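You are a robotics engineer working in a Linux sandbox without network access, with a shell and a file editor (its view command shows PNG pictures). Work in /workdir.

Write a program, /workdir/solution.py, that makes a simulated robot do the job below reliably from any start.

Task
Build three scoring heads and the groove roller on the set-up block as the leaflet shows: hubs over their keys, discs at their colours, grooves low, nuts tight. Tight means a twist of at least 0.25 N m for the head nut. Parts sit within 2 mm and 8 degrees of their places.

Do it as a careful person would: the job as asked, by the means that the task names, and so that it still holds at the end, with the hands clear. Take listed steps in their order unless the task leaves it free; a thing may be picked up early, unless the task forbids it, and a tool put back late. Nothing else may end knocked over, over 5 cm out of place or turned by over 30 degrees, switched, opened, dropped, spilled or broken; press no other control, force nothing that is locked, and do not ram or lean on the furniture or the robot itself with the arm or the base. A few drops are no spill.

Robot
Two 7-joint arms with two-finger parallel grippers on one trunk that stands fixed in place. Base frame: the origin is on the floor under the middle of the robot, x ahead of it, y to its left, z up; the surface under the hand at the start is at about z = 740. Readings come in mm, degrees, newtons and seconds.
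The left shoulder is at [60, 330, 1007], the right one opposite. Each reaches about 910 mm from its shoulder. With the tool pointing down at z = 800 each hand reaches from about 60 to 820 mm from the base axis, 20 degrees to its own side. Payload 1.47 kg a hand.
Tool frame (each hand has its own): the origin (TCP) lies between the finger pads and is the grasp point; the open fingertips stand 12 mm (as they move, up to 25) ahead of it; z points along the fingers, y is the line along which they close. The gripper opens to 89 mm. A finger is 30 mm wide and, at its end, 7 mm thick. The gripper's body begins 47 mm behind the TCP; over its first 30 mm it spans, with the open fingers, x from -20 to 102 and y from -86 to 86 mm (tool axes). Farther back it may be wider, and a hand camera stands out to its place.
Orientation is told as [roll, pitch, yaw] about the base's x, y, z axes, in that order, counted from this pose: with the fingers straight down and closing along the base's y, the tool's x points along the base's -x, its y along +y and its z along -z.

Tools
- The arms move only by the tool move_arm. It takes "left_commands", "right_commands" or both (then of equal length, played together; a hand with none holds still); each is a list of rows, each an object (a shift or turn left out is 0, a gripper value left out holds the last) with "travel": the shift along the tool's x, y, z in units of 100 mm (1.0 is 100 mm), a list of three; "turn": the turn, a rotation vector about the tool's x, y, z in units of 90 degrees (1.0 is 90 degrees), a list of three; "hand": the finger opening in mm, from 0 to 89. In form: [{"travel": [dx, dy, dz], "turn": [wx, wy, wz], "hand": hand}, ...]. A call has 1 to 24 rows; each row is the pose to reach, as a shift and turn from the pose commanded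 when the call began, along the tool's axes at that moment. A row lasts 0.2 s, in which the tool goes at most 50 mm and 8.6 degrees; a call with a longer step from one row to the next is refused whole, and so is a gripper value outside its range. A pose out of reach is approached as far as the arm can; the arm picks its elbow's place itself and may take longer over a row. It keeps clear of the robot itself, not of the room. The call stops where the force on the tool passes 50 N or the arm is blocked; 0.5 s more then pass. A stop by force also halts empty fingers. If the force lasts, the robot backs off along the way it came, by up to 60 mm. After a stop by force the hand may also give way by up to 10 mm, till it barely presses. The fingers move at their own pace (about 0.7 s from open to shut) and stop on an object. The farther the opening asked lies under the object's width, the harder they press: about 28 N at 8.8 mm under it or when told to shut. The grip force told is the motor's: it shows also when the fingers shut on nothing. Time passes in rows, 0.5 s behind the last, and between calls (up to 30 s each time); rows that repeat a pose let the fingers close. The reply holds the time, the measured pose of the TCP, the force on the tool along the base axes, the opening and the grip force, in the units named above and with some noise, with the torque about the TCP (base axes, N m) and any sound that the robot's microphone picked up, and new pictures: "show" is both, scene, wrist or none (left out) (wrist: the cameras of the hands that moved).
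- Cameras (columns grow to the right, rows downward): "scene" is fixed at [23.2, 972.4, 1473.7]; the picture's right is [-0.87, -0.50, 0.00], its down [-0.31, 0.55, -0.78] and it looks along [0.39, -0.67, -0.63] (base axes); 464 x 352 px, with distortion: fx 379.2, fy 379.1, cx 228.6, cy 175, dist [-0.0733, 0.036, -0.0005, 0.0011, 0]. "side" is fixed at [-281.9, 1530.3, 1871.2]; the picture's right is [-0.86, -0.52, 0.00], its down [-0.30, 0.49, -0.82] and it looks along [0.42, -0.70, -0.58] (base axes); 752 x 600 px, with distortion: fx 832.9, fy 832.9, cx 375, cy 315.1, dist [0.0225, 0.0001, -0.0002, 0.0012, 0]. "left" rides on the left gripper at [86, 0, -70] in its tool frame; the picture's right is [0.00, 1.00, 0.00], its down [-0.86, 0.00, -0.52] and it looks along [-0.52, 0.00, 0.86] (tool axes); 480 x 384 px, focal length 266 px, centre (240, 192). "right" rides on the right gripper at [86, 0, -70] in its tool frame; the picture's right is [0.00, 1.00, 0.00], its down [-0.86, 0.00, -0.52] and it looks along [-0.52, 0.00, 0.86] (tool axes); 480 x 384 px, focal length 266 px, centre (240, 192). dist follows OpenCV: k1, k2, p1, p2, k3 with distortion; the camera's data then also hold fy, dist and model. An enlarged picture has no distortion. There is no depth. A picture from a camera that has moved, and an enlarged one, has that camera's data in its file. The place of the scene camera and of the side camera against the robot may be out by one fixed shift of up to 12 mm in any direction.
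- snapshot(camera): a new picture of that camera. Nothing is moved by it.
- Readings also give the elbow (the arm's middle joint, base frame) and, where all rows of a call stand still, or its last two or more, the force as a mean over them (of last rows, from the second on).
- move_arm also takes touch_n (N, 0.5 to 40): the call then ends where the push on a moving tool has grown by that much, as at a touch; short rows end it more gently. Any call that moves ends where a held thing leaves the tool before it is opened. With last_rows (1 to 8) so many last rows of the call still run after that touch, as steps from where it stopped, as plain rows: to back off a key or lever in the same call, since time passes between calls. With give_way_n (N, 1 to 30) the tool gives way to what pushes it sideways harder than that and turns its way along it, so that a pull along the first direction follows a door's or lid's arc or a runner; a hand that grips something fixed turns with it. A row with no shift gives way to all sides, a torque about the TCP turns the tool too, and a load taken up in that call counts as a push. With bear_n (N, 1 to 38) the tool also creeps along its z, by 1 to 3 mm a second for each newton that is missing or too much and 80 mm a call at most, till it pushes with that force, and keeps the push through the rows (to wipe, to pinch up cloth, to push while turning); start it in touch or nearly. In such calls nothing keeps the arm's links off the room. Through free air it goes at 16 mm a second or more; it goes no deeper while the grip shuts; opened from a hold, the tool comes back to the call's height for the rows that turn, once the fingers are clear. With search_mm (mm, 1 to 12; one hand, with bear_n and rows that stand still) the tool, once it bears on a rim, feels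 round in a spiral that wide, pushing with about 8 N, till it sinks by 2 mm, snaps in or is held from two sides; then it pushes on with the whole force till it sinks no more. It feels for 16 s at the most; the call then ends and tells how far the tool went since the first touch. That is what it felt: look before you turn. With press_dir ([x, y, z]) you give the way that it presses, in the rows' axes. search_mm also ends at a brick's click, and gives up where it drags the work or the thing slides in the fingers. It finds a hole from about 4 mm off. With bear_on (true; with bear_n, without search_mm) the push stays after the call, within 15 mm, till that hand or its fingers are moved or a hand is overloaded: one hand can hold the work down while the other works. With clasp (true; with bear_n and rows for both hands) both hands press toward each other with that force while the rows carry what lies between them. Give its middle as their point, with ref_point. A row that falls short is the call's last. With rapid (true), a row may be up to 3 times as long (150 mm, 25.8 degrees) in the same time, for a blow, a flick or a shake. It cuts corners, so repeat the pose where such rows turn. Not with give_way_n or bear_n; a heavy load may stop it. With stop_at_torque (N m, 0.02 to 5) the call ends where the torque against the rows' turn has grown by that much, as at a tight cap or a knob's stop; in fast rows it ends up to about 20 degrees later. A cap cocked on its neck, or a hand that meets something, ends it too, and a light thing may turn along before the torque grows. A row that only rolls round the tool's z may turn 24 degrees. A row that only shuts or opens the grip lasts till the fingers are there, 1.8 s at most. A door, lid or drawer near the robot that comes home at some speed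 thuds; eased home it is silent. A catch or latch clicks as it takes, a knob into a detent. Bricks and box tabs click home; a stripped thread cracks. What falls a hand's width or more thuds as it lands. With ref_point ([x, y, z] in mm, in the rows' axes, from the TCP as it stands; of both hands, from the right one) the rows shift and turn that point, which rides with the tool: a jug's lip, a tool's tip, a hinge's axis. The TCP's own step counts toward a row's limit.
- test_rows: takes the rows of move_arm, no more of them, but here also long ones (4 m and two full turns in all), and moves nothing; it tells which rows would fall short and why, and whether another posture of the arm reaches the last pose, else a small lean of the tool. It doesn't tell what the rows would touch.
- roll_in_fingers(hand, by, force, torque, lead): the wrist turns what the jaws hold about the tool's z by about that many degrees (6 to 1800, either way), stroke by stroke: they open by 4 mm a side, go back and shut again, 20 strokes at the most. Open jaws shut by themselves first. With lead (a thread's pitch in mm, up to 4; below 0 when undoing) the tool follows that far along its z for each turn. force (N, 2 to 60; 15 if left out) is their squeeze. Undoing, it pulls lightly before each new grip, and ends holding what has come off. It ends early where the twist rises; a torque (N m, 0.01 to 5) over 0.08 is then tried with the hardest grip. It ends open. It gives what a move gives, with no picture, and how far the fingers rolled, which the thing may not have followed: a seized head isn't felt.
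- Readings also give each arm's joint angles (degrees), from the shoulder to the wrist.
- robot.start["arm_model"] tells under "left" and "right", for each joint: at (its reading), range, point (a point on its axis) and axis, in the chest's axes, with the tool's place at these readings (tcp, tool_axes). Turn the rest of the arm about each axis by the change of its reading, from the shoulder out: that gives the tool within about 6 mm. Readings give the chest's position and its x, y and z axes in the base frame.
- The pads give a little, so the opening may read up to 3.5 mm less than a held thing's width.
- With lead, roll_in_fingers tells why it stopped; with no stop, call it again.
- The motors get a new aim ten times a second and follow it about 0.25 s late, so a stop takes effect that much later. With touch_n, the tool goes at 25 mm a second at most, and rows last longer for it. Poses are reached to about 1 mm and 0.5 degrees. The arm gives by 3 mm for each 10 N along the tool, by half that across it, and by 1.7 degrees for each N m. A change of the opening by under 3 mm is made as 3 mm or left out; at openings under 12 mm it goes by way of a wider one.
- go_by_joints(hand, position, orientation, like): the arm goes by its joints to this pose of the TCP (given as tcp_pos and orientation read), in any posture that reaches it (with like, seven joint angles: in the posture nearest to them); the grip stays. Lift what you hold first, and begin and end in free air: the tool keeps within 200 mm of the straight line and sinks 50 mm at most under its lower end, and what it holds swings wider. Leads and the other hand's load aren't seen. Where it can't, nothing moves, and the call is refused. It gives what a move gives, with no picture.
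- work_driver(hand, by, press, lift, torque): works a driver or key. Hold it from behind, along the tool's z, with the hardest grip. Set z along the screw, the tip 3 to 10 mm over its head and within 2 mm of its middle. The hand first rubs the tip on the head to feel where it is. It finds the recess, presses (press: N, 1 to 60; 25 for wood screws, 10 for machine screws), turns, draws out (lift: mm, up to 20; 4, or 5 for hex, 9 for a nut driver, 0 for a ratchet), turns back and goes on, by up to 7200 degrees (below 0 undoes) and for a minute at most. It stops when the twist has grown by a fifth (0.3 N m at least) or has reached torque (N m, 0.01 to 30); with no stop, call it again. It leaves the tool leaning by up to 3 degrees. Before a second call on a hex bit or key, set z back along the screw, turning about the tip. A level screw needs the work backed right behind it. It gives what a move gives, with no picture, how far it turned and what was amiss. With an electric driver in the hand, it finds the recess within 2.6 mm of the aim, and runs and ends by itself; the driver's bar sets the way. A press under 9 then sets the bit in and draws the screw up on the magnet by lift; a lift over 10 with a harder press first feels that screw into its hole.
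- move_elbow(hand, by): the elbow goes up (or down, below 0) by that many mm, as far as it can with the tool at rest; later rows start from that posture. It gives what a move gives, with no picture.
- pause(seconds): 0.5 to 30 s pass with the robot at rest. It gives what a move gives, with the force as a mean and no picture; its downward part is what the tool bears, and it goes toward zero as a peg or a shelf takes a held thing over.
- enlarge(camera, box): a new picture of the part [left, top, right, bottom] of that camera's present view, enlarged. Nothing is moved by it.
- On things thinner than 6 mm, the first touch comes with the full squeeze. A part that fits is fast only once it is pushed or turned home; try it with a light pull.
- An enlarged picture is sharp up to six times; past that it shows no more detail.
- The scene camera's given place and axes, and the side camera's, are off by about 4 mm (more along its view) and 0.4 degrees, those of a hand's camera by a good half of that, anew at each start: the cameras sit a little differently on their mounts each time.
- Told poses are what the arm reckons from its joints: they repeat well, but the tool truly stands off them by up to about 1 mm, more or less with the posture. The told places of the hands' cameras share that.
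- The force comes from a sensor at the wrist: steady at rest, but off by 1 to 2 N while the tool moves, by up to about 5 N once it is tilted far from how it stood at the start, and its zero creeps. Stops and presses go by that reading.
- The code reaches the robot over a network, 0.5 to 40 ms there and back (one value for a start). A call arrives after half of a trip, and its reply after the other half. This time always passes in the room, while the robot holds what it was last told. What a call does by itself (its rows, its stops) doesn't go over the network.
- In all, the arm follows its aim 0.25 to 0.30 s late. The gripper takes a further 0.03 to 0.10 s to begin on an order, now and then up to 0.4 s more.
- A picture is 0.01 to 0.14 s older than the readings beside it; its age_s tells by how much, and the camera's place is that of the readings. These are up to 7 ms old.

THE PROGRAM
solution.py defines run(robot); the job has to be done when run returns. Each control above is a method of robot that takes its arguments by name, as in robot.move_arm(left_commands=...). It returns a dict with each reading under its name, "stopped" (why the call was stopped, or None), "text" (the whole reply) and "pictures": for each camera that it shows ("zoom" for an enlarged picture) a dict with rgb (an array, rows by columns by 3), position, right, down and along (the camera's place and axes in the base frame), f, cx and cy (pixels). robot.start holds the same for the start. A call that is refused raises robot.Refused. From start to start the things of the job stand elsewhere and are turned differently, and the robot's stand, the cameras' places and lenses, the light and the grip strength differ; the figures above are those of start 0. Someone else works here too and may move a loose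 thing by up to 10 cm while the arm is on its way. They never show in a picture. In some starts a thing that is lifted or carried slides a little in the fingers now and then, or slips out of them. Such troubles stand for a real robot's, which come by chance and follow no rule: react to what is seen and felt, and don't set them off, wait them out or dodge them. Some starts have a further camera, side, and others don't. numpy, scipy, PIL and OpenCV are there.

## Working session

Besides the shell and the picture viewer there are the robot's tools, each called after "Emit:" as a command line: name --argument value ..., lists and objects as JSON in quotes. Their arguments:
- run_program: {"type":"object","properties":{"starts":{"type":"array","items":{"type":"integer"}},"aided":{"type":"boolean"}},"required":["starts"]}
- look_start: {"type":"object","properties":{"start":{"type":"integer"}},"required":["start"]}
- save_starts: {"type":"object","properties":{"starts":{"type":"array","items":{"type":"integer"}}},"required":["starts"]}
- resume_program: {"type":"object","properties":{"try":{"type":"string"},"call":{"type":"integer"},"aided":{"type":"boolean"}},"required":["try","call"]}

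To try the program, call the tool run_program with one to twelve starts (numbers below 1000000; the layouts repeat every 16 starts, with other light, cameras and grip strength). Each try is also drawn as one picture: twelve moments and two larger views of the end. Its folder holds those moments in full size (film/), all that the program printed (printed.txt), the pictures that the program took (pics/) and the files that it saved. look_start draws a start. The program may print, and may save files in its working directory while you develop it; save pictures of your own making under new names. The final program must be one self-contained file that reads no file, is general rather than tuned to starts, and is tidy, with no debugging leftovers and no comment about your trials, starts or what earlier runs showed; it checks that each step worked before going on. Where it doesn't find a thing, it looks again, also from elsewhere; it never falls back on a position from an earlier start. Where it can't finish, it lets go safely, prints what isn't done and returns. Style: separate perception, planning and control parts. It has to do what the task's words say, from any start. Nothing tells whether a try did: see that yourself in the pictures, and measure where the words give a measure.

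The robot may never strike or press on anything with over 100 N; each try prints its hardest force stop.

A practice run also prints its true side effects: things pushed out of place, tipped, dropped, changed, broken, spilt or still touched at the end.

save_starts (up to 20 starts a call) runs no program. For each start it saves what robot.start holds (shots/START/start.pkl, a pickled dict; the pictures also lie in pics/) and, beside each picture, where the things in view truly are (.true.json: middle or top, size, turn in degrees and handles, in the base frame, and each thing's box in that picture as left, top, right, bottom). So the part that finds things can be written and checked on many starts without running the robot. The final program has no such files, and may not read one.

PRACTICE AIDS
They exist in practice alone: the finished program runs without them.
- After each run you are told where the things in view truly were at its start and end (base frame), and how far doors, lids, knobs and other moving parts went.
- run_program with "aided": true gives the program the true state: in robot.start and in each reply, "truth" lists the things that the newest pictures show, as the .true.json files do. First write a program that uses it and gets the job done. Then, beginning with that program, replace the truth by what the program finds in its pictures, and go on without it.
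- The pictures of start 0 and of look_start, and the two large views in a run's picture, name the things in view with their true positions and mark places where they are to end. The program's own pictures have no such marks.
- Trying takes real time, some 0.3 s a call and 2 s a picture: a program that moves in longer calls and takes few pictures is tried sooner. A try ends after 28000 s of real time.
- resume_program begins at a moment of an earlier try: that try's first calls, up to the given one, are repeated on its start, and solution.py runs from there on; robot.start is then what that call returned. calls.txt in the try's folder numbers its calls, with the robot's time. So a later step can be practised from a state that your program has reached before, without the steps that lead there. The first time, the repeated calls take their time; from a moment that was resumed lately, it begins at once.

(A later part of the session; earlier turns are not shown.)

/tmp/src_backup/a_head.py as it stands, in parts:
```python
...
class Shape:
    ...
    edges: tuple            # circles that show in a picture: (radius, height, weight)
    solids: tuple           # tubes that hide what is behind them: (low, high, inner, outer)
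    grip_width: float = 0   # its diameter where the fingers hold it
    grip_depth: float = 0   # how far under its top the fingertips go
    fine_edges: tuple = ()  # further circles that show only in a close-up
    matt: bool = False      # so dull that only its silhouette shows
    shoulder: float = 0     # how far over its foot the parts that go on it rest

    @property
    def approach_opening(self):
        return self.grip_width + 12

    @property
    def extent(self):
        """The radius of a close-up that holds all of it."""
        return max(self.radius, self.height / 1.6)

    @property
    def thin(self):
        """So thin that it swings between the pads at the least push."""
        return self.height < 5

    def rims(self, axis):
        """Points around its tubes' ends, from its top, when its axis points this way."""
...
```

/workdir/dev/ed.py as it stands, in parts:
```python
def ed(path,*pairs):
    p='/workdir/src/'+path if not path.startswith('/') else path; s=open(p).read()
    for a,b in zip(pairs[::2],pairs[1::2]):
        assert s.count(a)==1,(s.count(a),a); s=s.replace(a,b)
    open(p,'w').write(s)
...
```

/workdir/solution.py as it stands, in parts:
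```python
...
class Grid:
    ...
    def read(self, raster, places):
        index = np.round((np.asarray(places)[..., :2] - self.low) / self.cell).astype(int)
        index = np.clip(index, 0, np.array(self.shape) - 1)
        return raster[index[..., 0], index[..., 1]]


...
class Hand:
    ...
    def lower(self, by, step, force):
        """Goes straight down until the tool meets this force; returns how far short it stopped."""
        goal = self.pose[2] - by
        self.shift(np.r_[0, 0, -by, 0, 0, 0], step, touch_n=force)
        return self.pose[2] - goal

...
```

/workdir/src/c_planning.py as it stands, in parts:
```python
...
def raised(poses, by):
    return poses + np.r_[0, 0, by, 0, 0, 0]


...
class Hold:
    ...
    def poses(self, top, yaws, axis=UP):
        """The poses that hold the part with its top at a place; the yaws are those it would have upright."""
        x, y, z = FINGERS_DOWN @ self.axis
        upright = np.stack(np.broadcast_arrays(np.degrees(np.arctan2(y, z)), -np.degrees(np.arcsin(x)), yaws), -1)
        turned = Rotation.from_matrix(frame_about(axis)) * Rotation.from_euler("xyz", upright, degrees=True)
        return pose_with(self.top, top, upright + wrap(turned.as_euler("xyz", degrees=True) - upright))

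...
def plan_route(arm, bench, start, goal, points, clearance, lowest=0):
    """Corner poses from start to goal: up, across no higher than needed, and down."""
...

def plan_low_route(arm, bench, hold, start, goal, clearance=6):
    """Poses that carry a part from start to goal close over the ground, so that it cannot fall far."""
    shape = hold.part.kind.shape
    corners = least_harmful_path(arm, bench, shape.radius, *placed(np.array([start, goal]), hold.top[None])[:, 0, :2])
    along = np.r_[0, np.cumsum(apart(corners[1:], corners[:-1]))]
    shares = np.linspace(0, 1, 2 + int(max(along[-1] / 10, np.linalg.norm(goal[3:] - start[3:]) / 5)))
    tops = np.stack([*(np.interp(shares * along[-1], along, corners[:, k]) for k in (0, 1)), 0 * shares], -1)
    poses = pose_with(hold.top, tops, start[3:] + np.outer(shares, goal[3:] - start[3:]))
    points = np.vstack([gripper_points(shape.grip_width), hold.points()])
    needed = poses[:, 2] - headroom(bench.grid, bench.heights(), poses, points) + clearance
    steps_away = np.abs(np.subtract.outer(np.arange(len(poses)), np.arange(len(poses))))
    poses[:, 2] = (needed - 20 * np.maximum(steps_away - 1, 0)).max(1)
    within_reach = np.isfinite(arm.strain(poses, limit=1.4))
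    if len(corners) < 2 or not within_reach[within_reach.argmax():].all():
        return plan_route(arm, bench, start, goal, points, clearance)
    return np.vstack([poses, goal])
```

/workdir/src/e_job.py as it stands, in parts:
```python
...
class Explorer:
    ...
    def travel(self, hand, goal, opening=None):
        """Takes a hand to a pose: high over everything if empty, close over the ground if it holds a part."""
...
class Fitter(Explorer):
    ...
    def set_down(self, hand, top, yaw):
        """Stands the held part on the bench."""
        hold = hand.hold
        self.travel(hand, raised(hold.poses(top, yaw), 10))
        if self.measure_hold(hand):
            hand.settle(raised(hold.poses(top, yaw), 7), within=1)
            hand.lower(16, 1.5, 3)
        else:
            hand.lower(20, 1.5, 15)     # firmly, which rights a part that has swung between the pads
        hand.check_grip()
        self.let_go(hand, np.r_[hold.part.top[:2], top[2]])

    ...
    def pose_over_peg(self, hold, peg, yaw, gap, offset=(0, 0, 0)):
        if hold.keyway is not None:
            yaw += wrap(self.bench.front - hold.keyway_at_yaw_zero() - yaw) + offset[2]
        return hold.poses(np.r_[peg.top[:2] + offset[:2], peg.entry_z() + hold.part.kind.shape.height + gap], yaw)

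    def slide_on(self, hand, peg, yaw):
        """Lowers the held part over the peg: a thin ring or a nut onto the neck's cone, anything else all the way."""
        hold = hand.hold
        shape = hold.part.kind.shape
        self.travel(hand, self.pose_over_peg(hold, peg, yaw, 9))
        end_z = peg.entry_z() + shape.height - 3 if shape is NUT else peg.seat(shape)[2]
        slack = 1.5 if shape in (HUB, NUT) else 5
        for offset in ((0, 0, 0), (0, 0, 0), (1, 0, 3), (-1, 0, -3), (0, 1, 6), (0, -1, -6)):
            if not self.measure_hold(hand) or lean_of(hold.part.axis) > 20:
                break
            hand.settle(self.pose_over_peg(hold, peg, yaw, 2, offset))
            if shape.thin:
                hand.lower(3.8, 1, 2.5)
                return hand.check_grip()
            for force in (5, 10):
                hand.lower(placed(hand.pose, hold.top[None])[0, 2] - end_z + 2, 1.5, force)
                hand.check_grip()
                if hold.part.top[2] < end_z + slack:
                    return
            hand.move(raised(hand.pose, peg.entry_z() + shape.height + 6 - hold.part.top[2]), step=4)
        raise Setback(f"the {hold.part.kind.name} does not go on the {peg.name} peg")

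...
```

```bash
cd /workdir && cat > /tmp/e.py <<'EOF'
exec(open('dev/ed.py').read())
ed('a_head.py',
"""    @property
    def extent(self):
""",
"""    @property
    def clearance(self):
        \"\"\"How high it is carried over things, so that it does not catch on them if it slides in the fingers.\"\"\"
        return np.clip(self.grip_depth, 6, 16)

    @property
    def extent(self):
""")
ed('c_planning.py',
"def plan_low_route(arm, bench, hold, start, goal, clearance=6):","def plan_low_route(arm, bench, hold, start, goal):",
"poses, points) + clearance\n    steps_away","poses, points) + shape.clearance\n    steps_away",
"return plan_route(arm, bench, start, goal, points, clearance)","return plan_route(arm, bench, start, goal, points, shape.clearance)")
ed('e_job.py',
"""        hold = hand.hold
        self.travel(hand, raised(hold.poses(top, yaw), 10))
""",
"""        hold = hand.hold
        hover = hold.part.kind.shape.clearance + 4
        self.travel(hand, raised(hold.poses(top, yaw), hover))
""",
"hand.lower(20, 1.5, 15)     # firmly","hand.lower(hover + 10, 1.5, 15)     # firmly",
"self.pose_over_peg(hold, peg, yaw, 9))","self.pose_over_peg(hold, peg, yaw, shape.clearance + 3))")
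EOF
python3 /tmp/e.py && ./build.sh && diff dev/final_029.py solution.py; awk 'length>120' solution.py | wc -l; grep -n -B3 -A12 "SLIP" runs/025_start110/log.txt | cut -c1-200 | head -60
```

```text
53a54,58
>     def clearance(self):
>         """How high it is carried over things, so that it does not catch on them if it slides in the fingers."""
>         return np.clip(self.grip_depth, 6, 16)
> 
>     @property
1025c1030
< def plan_low_route(arm, bench, hold, start, goal, clearance=6):
---
> def plan_low_route(arm, bench, hold, start, goal):
1034c1039
<     needed = poses[:, 2] - headroom(bench.grid, bench.heights(), poses, points) + clearance
---
>     needed = poses[:, 2] - headroom(bench.grid, bench.heights(), poses, points) + shape.clearance
1039c1044
<         return plan_route(arm, bench, start, goal, points, clearance)
---
>         return plan_route(arm, bench, start, goal, points, shape.clearance)
1496c1501,1502
<         self.travel(hand, raised(hold.poses(top, yaw), 10))
---
>         hover = hold.part.kind.shape.clearance + 4
>         self.travel(hand, raised(hold.poses(top, yaw), hover))
1501c1507
<             hand.lower(20, 1.5, 15)     # firmly, which rights a part that has swung between the pads
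---
>             hand.lower(hover + 10, 1.5, 15)     # firmly, which rights a part that has swung between the pads
1527c1533
<         self.travel(hand, self.pose_over_peg(hold, peg, yaw, 9))
---
>         self.travel(hand, self.pose_over_peg(hold, peg, yaw, shape.clearance + 3))
0
473- 442  804.4   set_opening left 40.80 = None pose[527.2 -114.9 763.8 -0.2 0.0 91.4] F[0.600 0.300 -0.100] M0.00 open50.4
474- 443  806.1   lower left -8 4 20 = 1.00 pose[527.3 -115.3 772.8 -0.2 -0.1 91.4] F[0.3 0.5 -1.2] M0.00 open50.4
475- 443  806.1  >slide_on  left red-peg 89.08
476: 444  808.2   SLIP [508.0 -77.2 782.4] [338.5 -563.4 959.0]
477- 444  808.2     ~move_arm  stopped in row 7 (left hand): the held thing left the tool; the commanded pose is now the measured one
478- 444  808.2   !slide_on  Setback('the left hand did not arrive (stopped in row 7 (left hand): the held thing left the tool; the commanded pose is now the measured one)')
479- 444  808.2  PRINT Nut for the red peg: the left hand did not arrive (stopped in row 7 (left hand): the held thing left the tool; the commanded pose is now the measured one)
480- 444  808.2  >recover  left
481- 445  810.4  >recover  right
482- 445  810.4  >search  nut [508.1 -77.5 766.8]
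483- 446  815.1   >look_for_fallen  left nut [508.1 -77.5 751.9]
484- 448  815.1    note  nut[518.8 -96.4 745.1] V155 fit[518.8 -96.4 745.1] ax[-0.022 0.005 1.000] lean1.3 q0.90 = None 
485- 449  823.2      ~move_elbow  left hand out of reach, approached as far as the arm can: row 1
486- 451  824.9    fit_leaning nut V156 [517.4 -95.9 747.9] [0.000 0.000 1.000] 6 = fit[518.3 -95.7 746.5] ax[-0.015 0.005 1.000] lean0.9 q0.81 
487- 451  824.9  plan_carry  nut[517.4 -95.9 747.9] ([597.8 68.6 781.0]) (0) red-peg = carry c0.0 nut[517.4 -95.9 747.9] hold[0.0 0.0 16.3] ax[0.000 0.000 -1.000] yaw87 -> [597.8 68.6 781.0] yaw89 
488- 451  824.9  >pick  left carry c0.0 nut[517.4 -95.9 747.9] hold[0.0 0.0 16.3] ax[0.000 0.000 -1.000] yaw87 -> [597.8 68.6 781.0] yaw89
--
668- 614 1335.2    set_opening right 32 = None pose[714.9 -161.2 766.3 -0.2 0.4 -250.4] F[0.300 0.000 -0.600] M0.00 open42.0
669- 615 1336.2    lower right -8 4 20 = 0.30 pose[715.0 -161.4 774.6 -0.3 0.5 -250.4] F[0.300 -0.200 -0.700] M-0.01 open42.0
670- 615 1336.2   >set_down  right [529.0 -111.0 752.6] -249.97
671: 616 1339.8    SLIP [335.6 561.3 959.7] [618.9 -101.0 798.1]
672- 616 1339.8      ~move_arm  stopped in row 15 (right hand): the held thing left the tool; the commanded pose is now the measured one
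673- 616 1339.8    !set_down  Setback('the right hand did not arrive (stopped in row 15 (right hand): the held thing left the tool; the commanded pose is now the measured one)')
674- 616 1339.8   !bring_nearer  Setback('the right hand did not arrive (stopped in row 15 (right hand): the held thing left the tool; the commanded pose is now the measured one)')
675- 616 1339.8  PRINT Collar for the tall peg: the right hand did not arrive (stopped in row 15 (right hand): the held thing left the tool; the commanded pose is now the measured one)
676- 616 1339.8  >recover  left
677- 616 1339.8  >recover  right
678- 617 1341.2  >search  collar [618.8 -100.8 784.4]
679- 620 1353.2   >look_for_fallen  left collar [618.8 -100.8 751.9]
680- 622 1353.2    note  collar[644.4 -103.4 752.4] V198 fit[644.4 -103.4 752.4] ax[0.005 0.004 1.000] lean0.4 q0.90 = None 
681- 624 1361.6    fit_leaning collar V199 [644.3 -103.3 752.6] [0.000 0.000 1.000] 6 = fit[644.6 -103.0 752.8] lean0.0 q0.88 
682- 624 1361.6  plan_carry  collar[644.3 -103.3 752.6] ([691.6 21.7 819.3]) (0, -8, -15, 8) tall-peg = carry c2.4 collar[644.3 -103.3 752.6] hold[-1.6 0.0 15.3] ax[0.139 0.000 -0.990] yaw83 -> [691.6
683- 624 1361.6  >pick  left carry c2.4 collar[644.3 -103.3 752.6] hold[-1.6 0.0 15.3] ax[0.139 0.000 -0.990] yaw83 -> [691.6 21.7 819.3] yaw69
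```

Emit:
run_program --starts '[300,301,302,303,304,305,306,307,308,309,310,311]' --aided false

```text
start 300: the program ran to its end; ended at 1299 s after 607 calls; force stops 0; side effects: none; picture: runs/031_start300/film.png
truly, at the start (base frame, mm): head hub middle [408.0, -71.0, 754.0], turned 35.0 degrees; head washer middle [413.0, 489.0, 759.0], turned -92.0 degrees; yellow head disc middle [606.0, 384.0, 758.0], turned -92.0 degrees; head washer middle [410.0, 391.0, 759.0], turned -92.0 degrees; head hub middle [431.0, -227.0, 754.0], turned -60.0 degrees; head washer middle [406.0, 293.0, 759.0], turned -92.0 degrees; red head disc middle [602.0, 286.0, 758.0], turned -22.0 degrees; head washer middle [511.0, 485.0, 759.0], turned -92.0 degrees; head hub middle [433.0, -358.0, 754.0], turned -88.0 degrees; head washer middle [508.0, 387.0, 759.0], turned -92.0 degrees; blue head disc middle [609.0, 482.0, 758.0], turned 48.0 degrees; head washer middle [504.0, 289.0, 759.0], turned -92.0 degrees; bearing sleeve middle [671.0, -399.0, 773.0], turned 160.0 degrees; groove roller middle [640.0, -164.0, 760.0], turned -85.0 degrees; end collar middle [806.0, -221.0, 746.0], turned -62.0 degrees; head nut middle [546.0, -174.0, 761.0], turned -100.0 degrees
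truly, at the end (base frame, mm): head hub middle [547.0, 164.0, 768.0], turned -91.0 degrees; head washer middle [547.0, -24.0, 771.0], turned -155.0 degrees; yellow head disc middle [547.0, 164.0, 768.0], turned -120.0 degrees; head washer middle [547.0, 164.0, 771.0], turned -123.0 degrees; head hub middle [547.0, 70.0, 768.0], turned -92.0 degrees; head washer middle [547.0, 70.0, 765.0], turned -120.0 degrees; red head disc middle [547.0, 70.0, 768.0], turned -49.0 degrees; head washer middle [547.0, 70.0, 771.0], turned -143.0 degrees; head hub middle [547.0, -24.0, 768.0], turned -94.0 degrees; head washer middle [547.0, -24.0, 765.0], turned -142.0 degrees; blue head disc middle [547.0, -24.0, 768.0], turned -6.0 degrees; head washer middle [547.0, 164.0, 765.0], turned -108.0 degrees; bearing sleeve middle [641.0, 23.0, 787.0], turned 160.0 degrees; groove roller middle [640.0, 23.0, 787.0], turned -77.0 degrees; end collar middle [641.0, 23.0, 813.0], turned -66.0 degrees; head nut middle [547.0, 164.0, 777.0], turned -110.0 degrees
All parts are fitted.

start 301: the program ran to its end; ended at 196 s after 137 calls; force stops 0; side effects: none; picture: runs/031_start301/film.png
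truly, at the start (base frame, mm): head hub middle [521.0, 22.0, 754.0], turned -11.0 degrees; head washer middle [511.0, 616.0, 759.0], turned -91.0 degrees; yellow head disc middle [705.0, 515.0, 758.0], turned -91.0 degrees; head washer middle [509.0, 518.0, 759.0], turned -91.0 degrees; head hub middle [520.0, -110.0, 754.0], turned -157.0 degrees; head washer middle [508.0, 420.0, 759.0], turned -91.0 degrees; red head disc middle [704.0, 417.0, 758.0], turned -21.0 degrees; head washer middle [609.0, 614.0, 759.0], turned -91.0 degrees; head hub middle [520.0, -236.0, 754.0], turned -178.0 degrees; head washer middle [607.0, 516.0, 759.0], turned -91.0 degrees; blue head disc middle [707.0, 613.0, 758.0], turned 49.0 degrees; head washer middle [606.0, 418.0, 759.0], turned -91.0 degrees; bearing sleeve middle [531.0, 253.0, 773.0], turned 39.0 degrees; groove roller middle [751.0, -61.0, 760.0], turned -28.0 degrees; end collar middle [872.0, -192.0, 746.0], turned -63.0 degrees; head nut middle [657.0, -6.0, 761.0], turned -95.0 degrees
truly, at the end (base frame, mm): head hub middle [521.0, 22.0, 754.0], turned -11.0 degrees; head washer middle [511.0, 616.0, 759.0], turned -91.0 degrees; yellow head disc middle [705.0, 515.0, 758.0], turned -91.0 degrees; head washer middle [509.0, 518.0, 759.0], turned -91.0 degrees; head hub middle [520.0, -110.0, 754.0], turned -157.0 degrees; head washer middle [508.0, 420.0, 759.0], turned -91.0 degrees; red head disc middle [704.0, 417.0, 758.0], turned -21.0 degrees; head washer middle [609.0, 614.0, 759.0], turned -91.0 degrees; head hub middle [520.0, -236.0, 754.0], turned -178.0 degrees; head washer middle [607.0, 516.0, 759.0], turned -91.0 degrees; blue head disc middle [707.0, 613.0, 758.0], turned 49.0 degrees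; head washer middle [606.0, 418.0, 759.0], turned -91.0 degrees; bearing sleeve middle [531.0, 253.0, 773.0], turned 39.0 degrees; groove roller middle [751.0, -61.0, 760.0], turned -28.0 degrees; end collar middle [872.0, -192.0, 746.0], turned -63.0 degrees; head nut middle [657.0, -6.0, 761.0], turned -95.0 degrees
Hub for the yellow peg: the left hand did not arrive (out of reach)
Hub for the yellow peg: the left hand did not arrive (out of reach)
Hub for the yellow peg: the left hand did not arrive (out of reach)
Hub for the yellow peg: the left hand did not arrive (out of reach)
Hub for the yellow peg: the left hand did not arrive (out of reach)
Hub for the yellow peg: the left hand did not arrive (out of reach)
Hub for the yellow peg: the left hand did not arrive (out of reach)
Hub for the yellow peg: the left hand did not arrive (out of reach)
Hub for the yellow peg: the left hand did not arrive (out of reach)
Hub for the yellow peg: the left hand did not arrive (out of reach)
Stopped: Impasse('the hub could not be fitted'). Not done: hub on the yellow peg, hub on the red peg, hub on the blue peg, washer on the yellow peg, washer on the red peg, washer on the blue peg, yellow disc on the yellow peg, red disc on the red peg, blue disc on the blue peg, washer on the yellow peg, washer on the red peg, washer on the blue peg, nut on the yellow peg, nut on the red peg, nut on the blue peg, sleeve on the tall peg, roller on the tall peg, collar on the tall peg

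start 302: the program ran to its end; ended at 1324 s after 634 calls; force stops 0; side effects: none; picture: runs/031_start302/film.png
truly, at the start (base frame, mm): head hub middle [492.0, -92.0, 754.0], turned -123.0 degrees; head washer middle [502.0, 456.0, 759.0], turned -90.0 degrees; yellow head disc middle [698.0, 359.0, 758.0], turned -90.0 degrees; head washer middle [502.0, 358.0, 759.0], turned -90.0 degrees; head hub middle [485.0, -212.0, 754.0], turned -93.0 degrees; head washer middle [503.0, 260.0, 759.0], turned -90.0 degrees; red head disc middle [699.0, 261.0, 758.0], turned -20.0 degrees; head washer middle [600.0, 456.0, 759.0], turned -90.0 degrees; head hub middle [450.0, -342.0, 754.0], turned 83.0 degrees; head washer middle [600.0, 358.0, 759.0], turned -90.0 degrees; blue head disc middle [698.0, 457.0, 758.0], turned 50.0 degrees; head washer middle [601.0, 260.0, 759.0], turned -90.0 degrees; bearing sleeve middle [491.0, 126.0, 773.0], turned 16.0 degrees; groove roller middle [857.0, -228.0, 760.0], turned 158.0 degrees; end collar middle [715.0, -162.0, 746.0], turned 36.0 degrees; head nut middle [600.0, -151.0, 761.0], turned -85.0 degrees
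truly, at the end (base frame, mm): head hub middle [597.0, 164.0, 768.0], turned -93.0 degrees; head washer middle [597.0, -24.0, 771.0], turned -144.0 degrees; yellow head disc middle [597.0, 164.0, 768.0], turned -115.0 degrees; head washer middle [597.0, 164.0, 771.0], turned -116.0 degrees; head hub middle [597.0, 70.0, 768.0], turned -92.0 degrees; head washer middle [597.0, 69.0, 765.0], turned -112.0 degrees; red head disc middle [597.0, 70.0, 768.0], turned -43.0 degrees; head washer middle [597.0, 70.0, 771.0], turned -133.0 degrees; head hub middle [597.0, -24.0, 768.0], turned -94.0 degrees; head washer middle [597.0, -24.0, 765.0], turned -131.0 degrees; blue head disc middle [597.0, -24.0, 768.0], turned 0.0 degrees; head washer middle [597.0, 164.0, 765.0], turned -106.0 degrees; bearing sleeve middle [691.0, 23.0, 787.0], turned 16.0 degrees; groove roller middle [690.0, 22.0, 787.0], turned 134.0 degrees; end collar middle [691.0, 22.0, 813.0], turned 38.0 degrees; head nut middle [597.0, 164.0, 777.0], turned -95.0 degrees
All parts are fitted.

start 303: the program ran to its end; ended at 1258 s after 573 calls; force stops 0; side effects: none; picture: runs/031_start303/film.png
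truly, at the start (base frame, mm): head hub middle [533.0, 25.0, 754.0], turned 105.0 degrees; head washer middle [527.0, 631.0, 759.0], turned -88.0 degrees; yellow head disc middle [726.0, 538.0, 758.0], turned -88.0 degrees; head washer middle [530.0, 533.0, 759.0], turned -88.0 degrees; head hub middle [545.0, -73.0, 754.0], turned -105.0 degrees; head washer middle [533.0, 435.0, 759.0], turned -88.0 degrees; red head disc middle [729.0, 440.0, 758.0], turned -18.0 degrees; head washer middle [625.0, 634.0, 759.0], turned -88.0 degrees; head hub middle [518.0, -231.0, 754.0], turned -92.0 degrees; head washer middle [628.0, 536.0, 759.0], turned -88.0 degrees; blue head disc middle [723.0, 636.0, 758.0], turned 52.0 degrees; head washer middle [631.0, 438.0, 759.0], turned -88.0 degrees; bearing sleeve middle [904.0, -154.0, 773.0], turned 131.0 degrees; groove roller middle [783.0, -56.0, 760.0], turned 2.0 degrees; end collar middle [731.0, -180.0, 746.0], turned -119.0 degrees; head nut middle [622.0, 28.0, 761.0], turned -87.0 degrees
truly, at the end (base frame, mm): head hub middle [647.0, 314.0, 768.0], turned -93.0 degrees; head washer middle [647.0, 126.0, 771.0], turned -143.0 degrees; yellow head disc middle [647.0, 314.0, 768.0], turned -111.0 degrees; head washer middle [647.0, 314.0, 771.0], turned -119.0 degrees; head hub middle [647.0, 220.0, 768.0], turned -93.0 degrees; head washer middle [647.0, 220.0, 765.0], turned -116.0 degrees; red head disc middle [647.0, 220.0, 768.0], turned -42.0 degrees; head washer middle [647.0, 220.0, 771.0], turned -132.0 degrees; head hub middle [647.0, 126.0, 768.0], turned -93.0 degrees; head washer middle [647.0, 126.0, 765.0], turned -131.0 degrees; blue head disc middle [647.0, 126.0, 768.0], turned 9.0 degrees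; head washer middle [647.0, 314.0, 765.0], turned -107.0 degrees; bearing sleeve middle [741.0, 173.0, 787.0], turned 117.0 degrees; groove roller middle [741.0, 173.0, 787.0], turned 4.0 degrees; end collar middle [741.0, 172.0, 813.0], turned -117.0 degrees; head nut middle [647.0, 314.0, 777.0], turned -97.0 degrees
Hub for the blue peg: the hub is not where it should be
All parts are fitted.

start 304: the program ran to its end; ended at 1211 s after 548 calls; force stops 0; side effects: none; picture: runs/031_start304/film.png
truly, at the start (base frame, mm): head hub middle [403.0, 60.0, 754.0], turned -109.0 degrees; head washer middle [412.0, 629.0, 759.0], turned -87.0 degrees; yellow head disc middle [613.0, 543.0, 758.0], turned -87.0 degrees; head washer middle [418.0, 531.0, 759.0], turned -87.0 degrees; head hub middle [470.0, -59.0, 754.0], turned 20.0 degrees; head washer middle [423.0, 434.0, 759.0], turned -87.0 degrees; red head disc middle [619.0, 445.0, 758.0], turned -17.0 degrees; head washer middle [510.0, 635.0, 759.0], turned -87.0 degrees; head hub middle [428.0, -138.0, 754.0], turned 105.0 degrees; head washer middle [516.0, 537.0, 759.0], turned -87.0 degrees; blue head disc middle [608.0, 641.0, 758.0], turned 53.0 degrees; head washer middle [521.0, 439.0, 759.0], turned -87.0 degrees; bearing sleeve middle [437.0, 140.0, 773.0], turned -160.0 degrees; groove roller middle [656.0, -142.0, 760.0], turned 128.0 degrees; end collar middle [695.0, -237.0, 746.0], turned -58.0 degrees; head nut middle [563.0, 6.0, 761.0], turned -94.0 degrees
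truly, at the end (base frame, mm): head hub middle [547.0, 314.0, 768.0], turned -93.0 degrees; head washer middle [547.0, 126.0, 771.0], turned -153.0 degrees; yellow head disc middle [547.0, 314.0, 768.0], turned -113.0 degrees; head washer middle [547.0, 314.0, 771.0], turned -119.0 degrees; head hub middle [547.0, 220.0, 768.0], turned -91.0 degrees; head washer middle [547.0, 220.0, 765.0], turned 157.0 degrees; red head disc middle [547.0, 220.0, 768.0], turned -127.0 degrees; head washer middle [546.0, 220.0, 771.0], turned 140.0 degrees; head hub middle [547.0, 126.0, 768.0], turned -92.0 degrees; head washer middle [547.0, 126.0, 765.0], turned -135.0 degrees; blue head disc middle [547.0, 126.0, 768.0], turned -2.0 degrees; head washer middle [547.0, 314.0, 765.0], turned -108.0 degrees; bearing sleeve middle [641.0, 173.0, 787.0], turned -161.0 degrees; groove roller middle [641.0, 173.0, 787.0], turned 152.0 degrees; end collar middle [641.0, 173.0, 813.0], turned -58.0 degrees; head nut middle [547.0, 314.0, 777.0], turned -103.0 degrees
Hub for the red peg: the hub is not where it should be
Washer for the blue peg: the washer is not where it should be
All parts are fitted.

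start 305: the program ran to its end; ended at 1309 s after 614 calls; force stops 0; side effects: none; picture: runs/031_start305/film.png
truly, at the start (base frame, mm): head hub middle [533.0, -4.0, 754.0], turned -87.0 degrees; head washer middle [536.0, 592.0, 759.0], turned -91.0 degrees; yellow head disc middle [730.0, 492.0, 758.0], turned -91.0 degrees; head washer middle [534.0, 494.0, 759.0], turned -91.0 degrees; head hub middle [553.0, -144.0, 754.0], turned -159.0 degrees; head washer middle [533.0, 396.0, 759.0], turned -91.0 degrees; red head disc middle [729.0, 394.0, 758.0], turned -21.0 degrees; head washer middle [634.0, 591.0, 759.0], turned -91.0 degrees; head hub middle [528.0, -232.0, 754.0], turned -70.0 degrees; head washer middle [632.0, 493.0, 759.0], turned -91.0 degrees; blue head disc middle [732.0, 590.0, 758.0], turned 49.0 degrees; head washer middle [631.0, 395.0, 759.0], turned -91.0 degrees; bearing sleeve middle [538.0, 113.0, 773.0], turned 39.0 degrees; groove roller middle [742.0, -158.0, 760.0], turned -75.0 degrees; end collar middle [861.0, -213.0, 746.0], turned -82.0 degrees; head nut middle [645.0, -42.0, 761.0], turned -90.0 degrees
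truly, at the end (base frame, mm): head hub middle [647.0, 264.0, 768.0], turned -92.0 degrees; head washer middle [647.0, 76.0, 771.0], turned -148.0 degrees; yellow head disc middle [647.0, 264.0, 768.0], turned -113.0 degrees; head washer middle [647.0, 264.0, 771.0], turned -119.0 degrees; head hub middle [647.0, 170.0, 768.0], turned -93.0 degrees; head washer middle [647.0, 170.0, 765.0], turned -125.0 degrees; red head disc middle [647.0, 170.0, 768.0], turned -49.0 degrees; head washer middle [647.0, 170.0, 771.0], turned -139.0 degrees; head hub middle [647.0, 76.0, 768.0], turned -93.0 degrees; head washer middle [647.0, 76.0, 765.0], turned -132.0 degrees; blue head disc middle [647.0, 76.0, 768.0], turned 4.0 degrees; head washer middle [647.0, 264.0, 765.0], turned -108.0 degrees; bearing sleeve middle [741.0, 123.0, 787.0], turned 34.0 degrees; groove roller middle [742.0, 122.0, 787.0], turned -79.0 degrees; end collar middle [742.0, 123.0, 813.0], turned -82.0 degrees; head nut middle [647.0, 264.0, 777.0], turned -102.0 degrees
Nut for the blue peg: the nut is not where it should be
All parts are fitted.

start 306: the program ran to its end; ended at 1383 s after 651 calls; force stops 0; side effects: none; picture: runs/031_start306/film.png
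truly, at the start (base frame, mm): head hub middle [471.0, -66.0, 754.0], turned 153.0 degrees; head washer middle [464.0, 493.0, 759.0], turned -90.0 degrees; yellow head disc middle [661.0, 395.0, 758.0], turned -90.0 degrees; head washer middle [465.0, 395.0, 759.0], turned -90.0 degrees; head hub middle [493.0, -205.0, 754.0], turned 134.0 degrees; head washer middle [465.0, 297.0, 759.0], turned -90.0 degrees; red head disc middle [661.0, 297.0, 758.0], turned -20.0 degrees; head washer middle [562.0, 493.0, 759.0], turned -90.0 degrees; head hub middle [557.0, -376.0, 754.0], turned 13.0 degrees; head washer middle [563.0, 395.0, 759.0], turned -90.0 degrees; blue head disc middle [660.0, 493.0, 758.0], turned 50.0 degrees; head washer middle [563.0, 297.0, 759.0], turned -90.0 degrees; bearing sleeve middle [464.0, 13.0, 773.0], turned -136.0 degrees; groove roller middle [873.0, -210.0, 760.0], turned 155.0 degrees; end collar middle [852.0, -341.0, 746.0], turned 92.0 degrees; head nut middle [695.0, -122.0, 761.0], turned -88.0 degrees
truly, at the end (base frame, mm): head hub middle [597.0, 164.0, 768.0], turned -93.0 degrees; head washer middle [598.0, -24.0, 771.0], turned -148.0 degrees; yellow head disc middle [597.0, 164.0, 768.0], turned -118.0 degrees; head washer middle [597.0, 164.0, 771.0], turned -123.0 degrees; head hub middle [597.0, 70.0, 768.0], turned -94.0 degrees; head washer middle [597.0, 70.0, 765.0], turned -117.0 degrees; red head disc middle [597.0, 70.0, 768.0], turned -47.0 degrees; head washer middle [597.0, 70.0, 771.0], turned -138.0 degrees; head hub middle [597.0, -24.0, 768.0], turned -94.0 degrees; head washer middle [597.0, -24.0, 765.0], turned -139.0 degrees; blue head disc middle [597.0, -24.0, 768.0], turned -2.0 degrees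; head washer middle [597.0, 164.0, 765.0], turned -111.0 degrees; bearing sleeve middle [691.0, 23.0, 787.0], turned -132.0 degrees; groove roller middle [691.0, 22.0, 787.0], turned 131.0 degrees; end collar middle [691.0, 23.0, 813.0], turned 76.0 degrees; head nut middle [597.0, 164.0, 777.0], turned -129.0 degrees
All parts are fitted.

start 307: the program ran to its end; ended at 1426 s after 685 calls; force stops 0; side effects: none; picture: runs/031_start307/film.png
truly, at the start (base frame, mm): head hub middle [363.0, 110.0, 754.0], turned 143.0 degrees; head washer middle [390.0, 636.0, 759.0], turned -92.0 degrees; yellow head disc middle [582.0, 530.0, 758.0], turned -92.0 degrees; head washer middle [386.0, 538.0, 759.0], turned -92.0 degrees; head hub middle [368.0, 3.0, 754.0], turned 45.0 degrees; head washer middle [382.0, 440.0, 759.0], turned -92.0 degrees; red head disc middle [578.0, 432.0, 758.0], turned -22.0 degrees; head washer middle [488.0, 632.0, 759.0], turned -92.0 degrees; head hub middle [377.0, -170.0, 754.0], turned 95.0 degrees; head washer middle [484.0, 534.0, 759.0], turned -92.0 degrees; blue head disc middle [586.0, 628.0, 758.0], turned 48.0 degrees; head washer middle [480.0, 436.0, 759.0], turned -92.0 degrees; bearing sleeve middle [603.0, -228.0, 773.0], turned -121.0 degrees; groove roller middle [616.0, 8.0, 760.0], turned -67.0 degrees; end collar middle [687.0, -168.0, 746.0], turned -121.0 degrees; head nut middle [520.0, 15.0, 761.0], turned -100.0 degrees
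truly, at the end (base frame, mm): head hub middle [497.0, 314.0, 768.0], turned -94.0 degrees; head washer middle [497.0, 126.0, 771.0], turned 177.0 degrees; yellow head disc middle [497.0, 314.0, 768.0], turned -124.0 degrees; head washer middle [497.0, 314.0, 771.0], turned -129.0 degrees; head hub middle [497.0, 220.0, 768.0], turned -91.0 degrees; head washer middle [497.0, 219.0, 765.0], turned -132.0 degrees; red head disc middle [497.0, 219.0, 768.0], turned -52.0 degrees; head washer middle [497.0, 220.0, 771.0], turned -179.0 degrees; head hub middle [497.0, 126.0, 768.0], turned -92.0 degrees; head washer middle [497.0, 126.0, 765.0], turned 63.0 degrees; blue head disc middle [497.0, 126.0, 768.0], turned -11.0 degrees; head washer middle [497.0, 314.0, 765.0], turned -117.0 degrees; bearing sleeve middle [591.0, 173.0, 787.0], turned -120.0 degrees; groove roller middle [591.0, 172.0, 787.0], turned -67.0 degrees; end collar middle [591.0, 173.0, 813.0], turned -119.0 degrees; head nut middle [497.0, 314.0, 777.0], turned -113.0 degrees
Washer for the blue peg: the left hand did not arrive (stopped in row 16 (left hand): the held thing left the tool; the commanded pose is now the measured one)
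Washer for the red peg: the left hand did not arrive (stopped in row 20 (left hand): the held thing left the tool; the commanded pose is now the measured one)
Washer for the blue peg: the left hand did not arrive (stopped in row 7 (left hand): the held thing left the tool; the commanded pose is now the measured one)
Nut for the yellow peg: the left hand did not arrive (stopped in row 7 (left hand): the held thing left the tool; the commanded pose is now the measured one)
Nut for the red peg: the left hand did not arrive (stopped in row 17 (left hand): the held thing left the tool; the commanded pose is now the measured one)
Nut for the blue peg: the left hand did not arrive (stopped in row 6 (left hand): the held thing left the tool; the commanded pose is now the measured one)
Sleeve for the tall peg: the sleeve is not where it should be
All parts are fitted.

start 308: the program ran to its end; ended at 1246 s after 571 calls; force stops 0; side effects: none; picture: runs/031_start308/film.png
truly, at the start (base frame, mm): head hub middle [467.0, 21.0, 754.0], turned -35.0 degrees; head washer middle [471.0, 532.0, 759.0], turned -92.0 degrees; yellow head disc middle [662.0, 426.0, 758.0], turned -92.0 degrees; head washer middle [467.0, 434.0, 759.0], turned -92.0 degrees; head hub middle [470.0, -214.0, 754.0], turned 117.0 degrees; head washer middle [462.0, 336.0, 759.0], turned -92.0 degrees; red head disc middle [658.0, 328.0, 758.0], turned -22.0 degrees; head washer middle [569.0, 528.0, 759.0], turned -92.0 degrees; head hub middle [475.0, -316.0, 754.0], turned -175.0 degrees; head washer middle [564.0, 430.0, 759.0], turned -92.0 degrees; blue head disc middle [666.0, 524.0, 758.0], turned 48.0 degrees; head washer middle [560.0, 332.0, 759.0],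 turned -92.0 degrees; bearing sleeve middle [672.0, -71.0, 773.0], turned -93.0 degrees; groove roller middle [692.0, -181.0, 760.0], turned -103.0 degrees; end collar middle [816.0, -168.0, 746.0], turned -140.0 degrees; head nut middle [595.0, -92.0, 761.0], turned -90.0 degrees
truly, at the end (base frame, mm): head hub middle [597.0, 214.0, 768.0], turned -92.0 degrees; head washer middle [597.0, 26.0, 771.0], turned -146.0 degrees; yellow head disc middle [597.0, 214.0, 768.0], turned -119.0 degrees; head washer middle [597.0, 214.0, 771.0], turned -123.0 degrees; head hub middle [597.0, 120.0, 768.0], turned -93.0 degrees; head washer middle [597.0, 119.0, 765.0], turned -157.0 degrees; red head disc middle [597.0, 120.0, 768.0], turned -92.0 degrees; head washer middle [597.0, 119.0, 771.0], turned 175.0 degrees; head hub middle [597.0, 26.0, 768.0], turned -92.0 degrees; head washer middle [597.0, 25.0, 765.0], turned -135.0 degrees; blue head disc middle [597.0, 25.0, 768.0], turned -2.0 degrees; head washer middle [597.0, 214.0, 765.0], turned -109.0 degrees; bearing sleeve middle [691.0, 73.0, 787.0], turned -92.0 degrees; groove roller middle [691.0, 72.0, 787.0], turned -108.0 degrees; end collar middle [691.0, 72.0, 813.0], turned -154.0 degrees; head nut middle [597.0, 214.0, 777.0], turned -101.0 degrees
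All parts are fitted.

start 309: the program ran to its end; ended at 1377 s after 656 calls; force stops 0; side effects: none; picture: runs/031_start309/film.png
truly, at the start (base frame, mm): head hub middle [513.0, 6.0, 754.0], turned -31.0 degrees; head washer middle [524.0, 554.0, 759.0], turned -83.0 degrees; yellow head disc middle [730.0, 479.0, 758.0], turned -83.0 degrees; head washer middle [535.0, 456.0, 759.0], turned -83.0 degrees; head hub middle [530.0, -157.0, 754.0], turned -171.0 degrees; head washer middle [546.0, 359.0, 759.0], turned -83.0 degrees; red head disc middle [741.0, 381.0, 758.0], turned -13.0 degrees; head washer middle [621.0, 565.0, 759.0], turned -83.0 degrees; head hub middle [477.0, -244.0, 754.0], turned 146.0 degrees; head washer middle [633.0, 468.0, 759.0], turned -83.0 degrees; blue head disc middle [719.0, 576.0, 758.0], turned 57.0 degrees; head washer middle [644.0, 370.0, 759.0], turned -83.0 degrees; bearing sleeve middle [538.0, 206.0, 773.0], turned -69.0 degrees; groove roller middle [763.0, -97.0, 760.0], turned -123.0 degrees; end collar middle [721.0, -300.0, 746.0], turned -85.0 degrees; head nut middle [617.0, -52.0, 761.0], turned -78.0 degrees
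truly, at the end (base frame, mm): head hub middle [647.0, 264.0, 768.0], turned -93.0 degrees; head washer middle [647.0, 76.0, 771.0], turned -128.0 degrees; yellow head disc middle [647.0, 264.0, 768.0], turned -107.0 degrees; head washer middle [647.0, 263.0, 771.0], turned -113.0 degrees; head hub middle [647.0, 170.0, 768.0], turned -94.0 degrees; head washer middle [647.0, 170.0, 765.0], turned -101.0 degrees; red head disc middle [647.0, 169.0, 768.0], turned -40.0 degrees; head washer middle [647.0, 170.0, 771.0], turned -126.0 degrees; head hub middle [647.0, 76.0, 768.0], turned -93.0 degrees; head washer middle [647.0, 76.0, 765.0], turned -123.0 degrees; blue head disc middle [647.0, 76.0, 768.0], turned 12.0 degrees; head washer middle [647.0, 263.0, 765.0], turned -99.0 degrees; bearing sleeve middle [741.0, 123.0, 787.0], turned -72.0 degrees; groove roller middle [741.0, 123.0, 787.0], turned -110.0 degrees; end collar middle [741.0, 123.0, 813.0], turned -87.0 degrees; head nut middle [647.0, 264.0, 777.0], turned -93.0 degrees
Washer for the red peg: the left hand did not arrive (stopped in row 12 (left hand): the held thing left the tool; the commanded pose is now the measured one)
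Washer for the red peg: the left hand did not arrive (stopped in row 9 (left hand): the held thing left the tool; the commanded pose is now the measured one)
Washer for the red peg: the washer is not in the left hand
Roller for the tall peg: the roller is not where it should be
Roller for the tall peg: the left hand did not arrive (stopped in row 13 (left hand): the held thing left the tool; the commanded pose is now the measured one)
Collar for the tall peg: the left hand did not arrive (stopped in row 13 (left hand): the held thing left the tool; the commanded pose is now the measured one)
All parts are fitted.

start 310: the program ran to its end; ended at 1294 s after 615 calls; force stops 0; side effects: none; picture: runs/031_start310/film.png
truly, at the start (base frame, mm): head hub middle [425.0, -28.0, 754.0], turned 31.0 degrees; head washer middle [400.0, 487.0, 759.0], turned -83.0 degrees; yellow head disc middle [606.0, 414.0, 758.0], turned -83.0 degrees; head washer middle [412.0, 389.0, 759.0], turned -83.0 degrees; head hub middle [417.0, -131.0, 754.0], turned -103.0 degrees; head washer middle [424.0, 292.0, 759.0], turned -83.0 degrees; red head disc middle [618.0, 316.0, 758.0], turned -13.0 degrees; head washer middle [497.0, 499.0, 759.0], turned -83.0 degrees; head hub middle [441.0, -215.0, 754.0], turned 8.0 degrees; head washer middle [509.0, 402.0, 759.0], turned -83.0 degrees; blue head disc middle [594.0, 511.0, 758.0], turned 57.0 degrees; head washer middle [521.0, 304.0, 759.0], turned -83.0 degrees; bearing sleeve middle [816.0, -127.0, 773.0], turned -43.0 degrees; groove roller middle [637.0, -193.0, 760.0], turned -115.0 degrees; end collar middle [611.0, -71.0, 746.0], turned -37.0 degrees; head nut middle [531.0, -92.0,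 761.0], turned -91.0 degrees
truly, at the end (base frame, mm): head hub middle [547.0, 214.0, 768.0], turned -93.0 degrees; head washer middle [547.0, 25.0, 771.0], turned -140.0 degrees; yellow head disc middle [547.0, 214.0, 768.0], turned -108.0 degrees; head washer middle [547.0, 214.0, 771.0], turned -108.0 degrees; head hub middle [547.0, 120.0, 768.0], turned -93.0 degrees; head washer middle [547.0, 120.0, 765.0], turned -98.0 degrees; red head disc middle [547.0, 120.0, 768.0], turned -38.0 degrees; head washer middle [547.0, 119.0, 771.0], turned -130.0 degrees; head hub middle [547.0, 26.0, 768.0], turned -93.0 degrees; head washer middle [547.0, 26.0, 765.0], turned -128.0 degrees; blue head disc middle [547.0, 26.0, 768.0], turned -4.0 degrees; head washer middle [547.0, 214.0, 765.0], turned -98.0 degrees; bearing sleeve middle [641.0, 73.0, 787.0], turned -36.0 degrees; groove roller middle [642.0, 72.0, 787.0], turned -89.0 degrees; end collar middle [641.0, 73.0, 813.0], turned -37.0 degrees; head nut middle [547.0, 214.0, 777.0], turned -105.0 degrees
Hub for the red peg: the left hand did not arrive (stopped in row 12 (left hand): the held thing left the tool; the commanded pose is now the measured one)
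Blue disc for the blue peg: the left hand did not arrive (stopped in row 13 (left hand): the held thing left the tool; the commanded pose is now the measured one)
Nut for the red peg: the left hand did not arrive (stopped in row 8 (left hand): the held thing left the tool; the commanded pose is now the measured one)
Roller for the tall peg: the left hand did not arrive (stopped in row 18 (left hand): the held thing left the tool; the commanded pose is now the measured one)
Collar for the tall peg: the left hand did not arrive (stopped in row 5 (left hand): the held thing left the tool; the commanded pose is now the measured one)
All parts are fitted.

start 311: the program ran to its end; ended at 1343 s after 620 calls; force stops 0; side effects: none; picture: runs/031_start311/film.png
truly, at the start (base frame, mm): head hub middle [461.0, -114.0, 754.0], turned 137.0 degrees; head washer middle [524.0, 475.0, 759.0], turned -95.0 degrees; yellow head disc middle [710.0, 359.0, 758.0], turned -95.0 degrees; head washer middle [515.0, 377.0, 759.0], turned -95.0 degrees; head hub middle [464.0, -202.0, 754.0], turned -143.0 degrees; head washer middle [506.0, 280.0, 759.0], turned -95.0 degrees; red head disc middle [701.0, 261.0, 758.0], turned -25.0 degrees; head washer middle [622.0, 465.0, 759.0], turned -95.0 degrees; head hub middle [489.0, -336.0, 754.0], turned -145.0 degrees; head washer middle [612.0, 368.0, 759.0], turned -95.0 degrees; blue head disc middle [719.0, 456.0, 758.0], turned 45.0 degrees; head washer middle [603.0, 270.0, 759.0], turned -95.0 degrees; bearing sleeve middle [489.0, 12.0, 773.0], turned 137.0 degrees; groove roller middle [699.0, -197.0, 760.0], turned 74.0 degrees; end collar middle [893.0, -242.0, 746.0], turned 68.0 degrees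; head nut middle [607.0, -156.0, 761.0], turned -90.0 degrees
truly, at the end (base frame, mm): head hub middle [597.0, 164.0, 768.0], turned -92.0 degrees; head washer middle [597.0, -24.0, 771.0], turned -151.0 degrees; yellow head disc middle [597.0, 164.0, 768.0], turned -119.0 degrees; head washer middle [597.0, 164.0, 771.0], turned -122.0 degrees; head hub middle [597.0, 70.0, 768.0], turned -92.0 degrees; head washer middle [598.0, 70.0, 765.0], turned -118.0 degrees; red head disc middle [597.0, 70.0, 768.0], turned -50.0 degrees; head washer middle [597.0, 70.0, 771.0], turned -139.0 degrees; head hub middle [597.0, -24.0, 768.0], turned -94.0 degrees; head washer middle [597.0, -24.0, 765.0], turned -143.0 degrees; blue head disc middle [597.0, -24.0, 768.0], turned -5.0 degrees; head washer middle [597.0, 164.0, 765.0], turned -113.0 degrees; bearing sleeve middle [691.0, 23.0, 787.0], turned 136.0 degrees; groove roller middle [690.0, 23.0, 787.0], turned 69.0 degrees; end collar middle [893.0, -242.0, 746.0], turned 68.0 degrees; head nut middle [597.0, 164.0, 777.0], turned -101.0 degrees
Collar for the tall peg: no way there
Collar for the tall peg: no way there
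Collar for the tall peg: no way there
Collar for the tall peg: no way there
Collar for the tall peg: no way there
Collar for the tall peg: no way there
Collar for the tall peg: no way there
Collar for the tall peg: no way there
Collar for the tall peg: no way there
Collar for the tall peg: no way there
Stopped: Impasse('the collar could not be fitted'). Not done: collar on the tall peg
```

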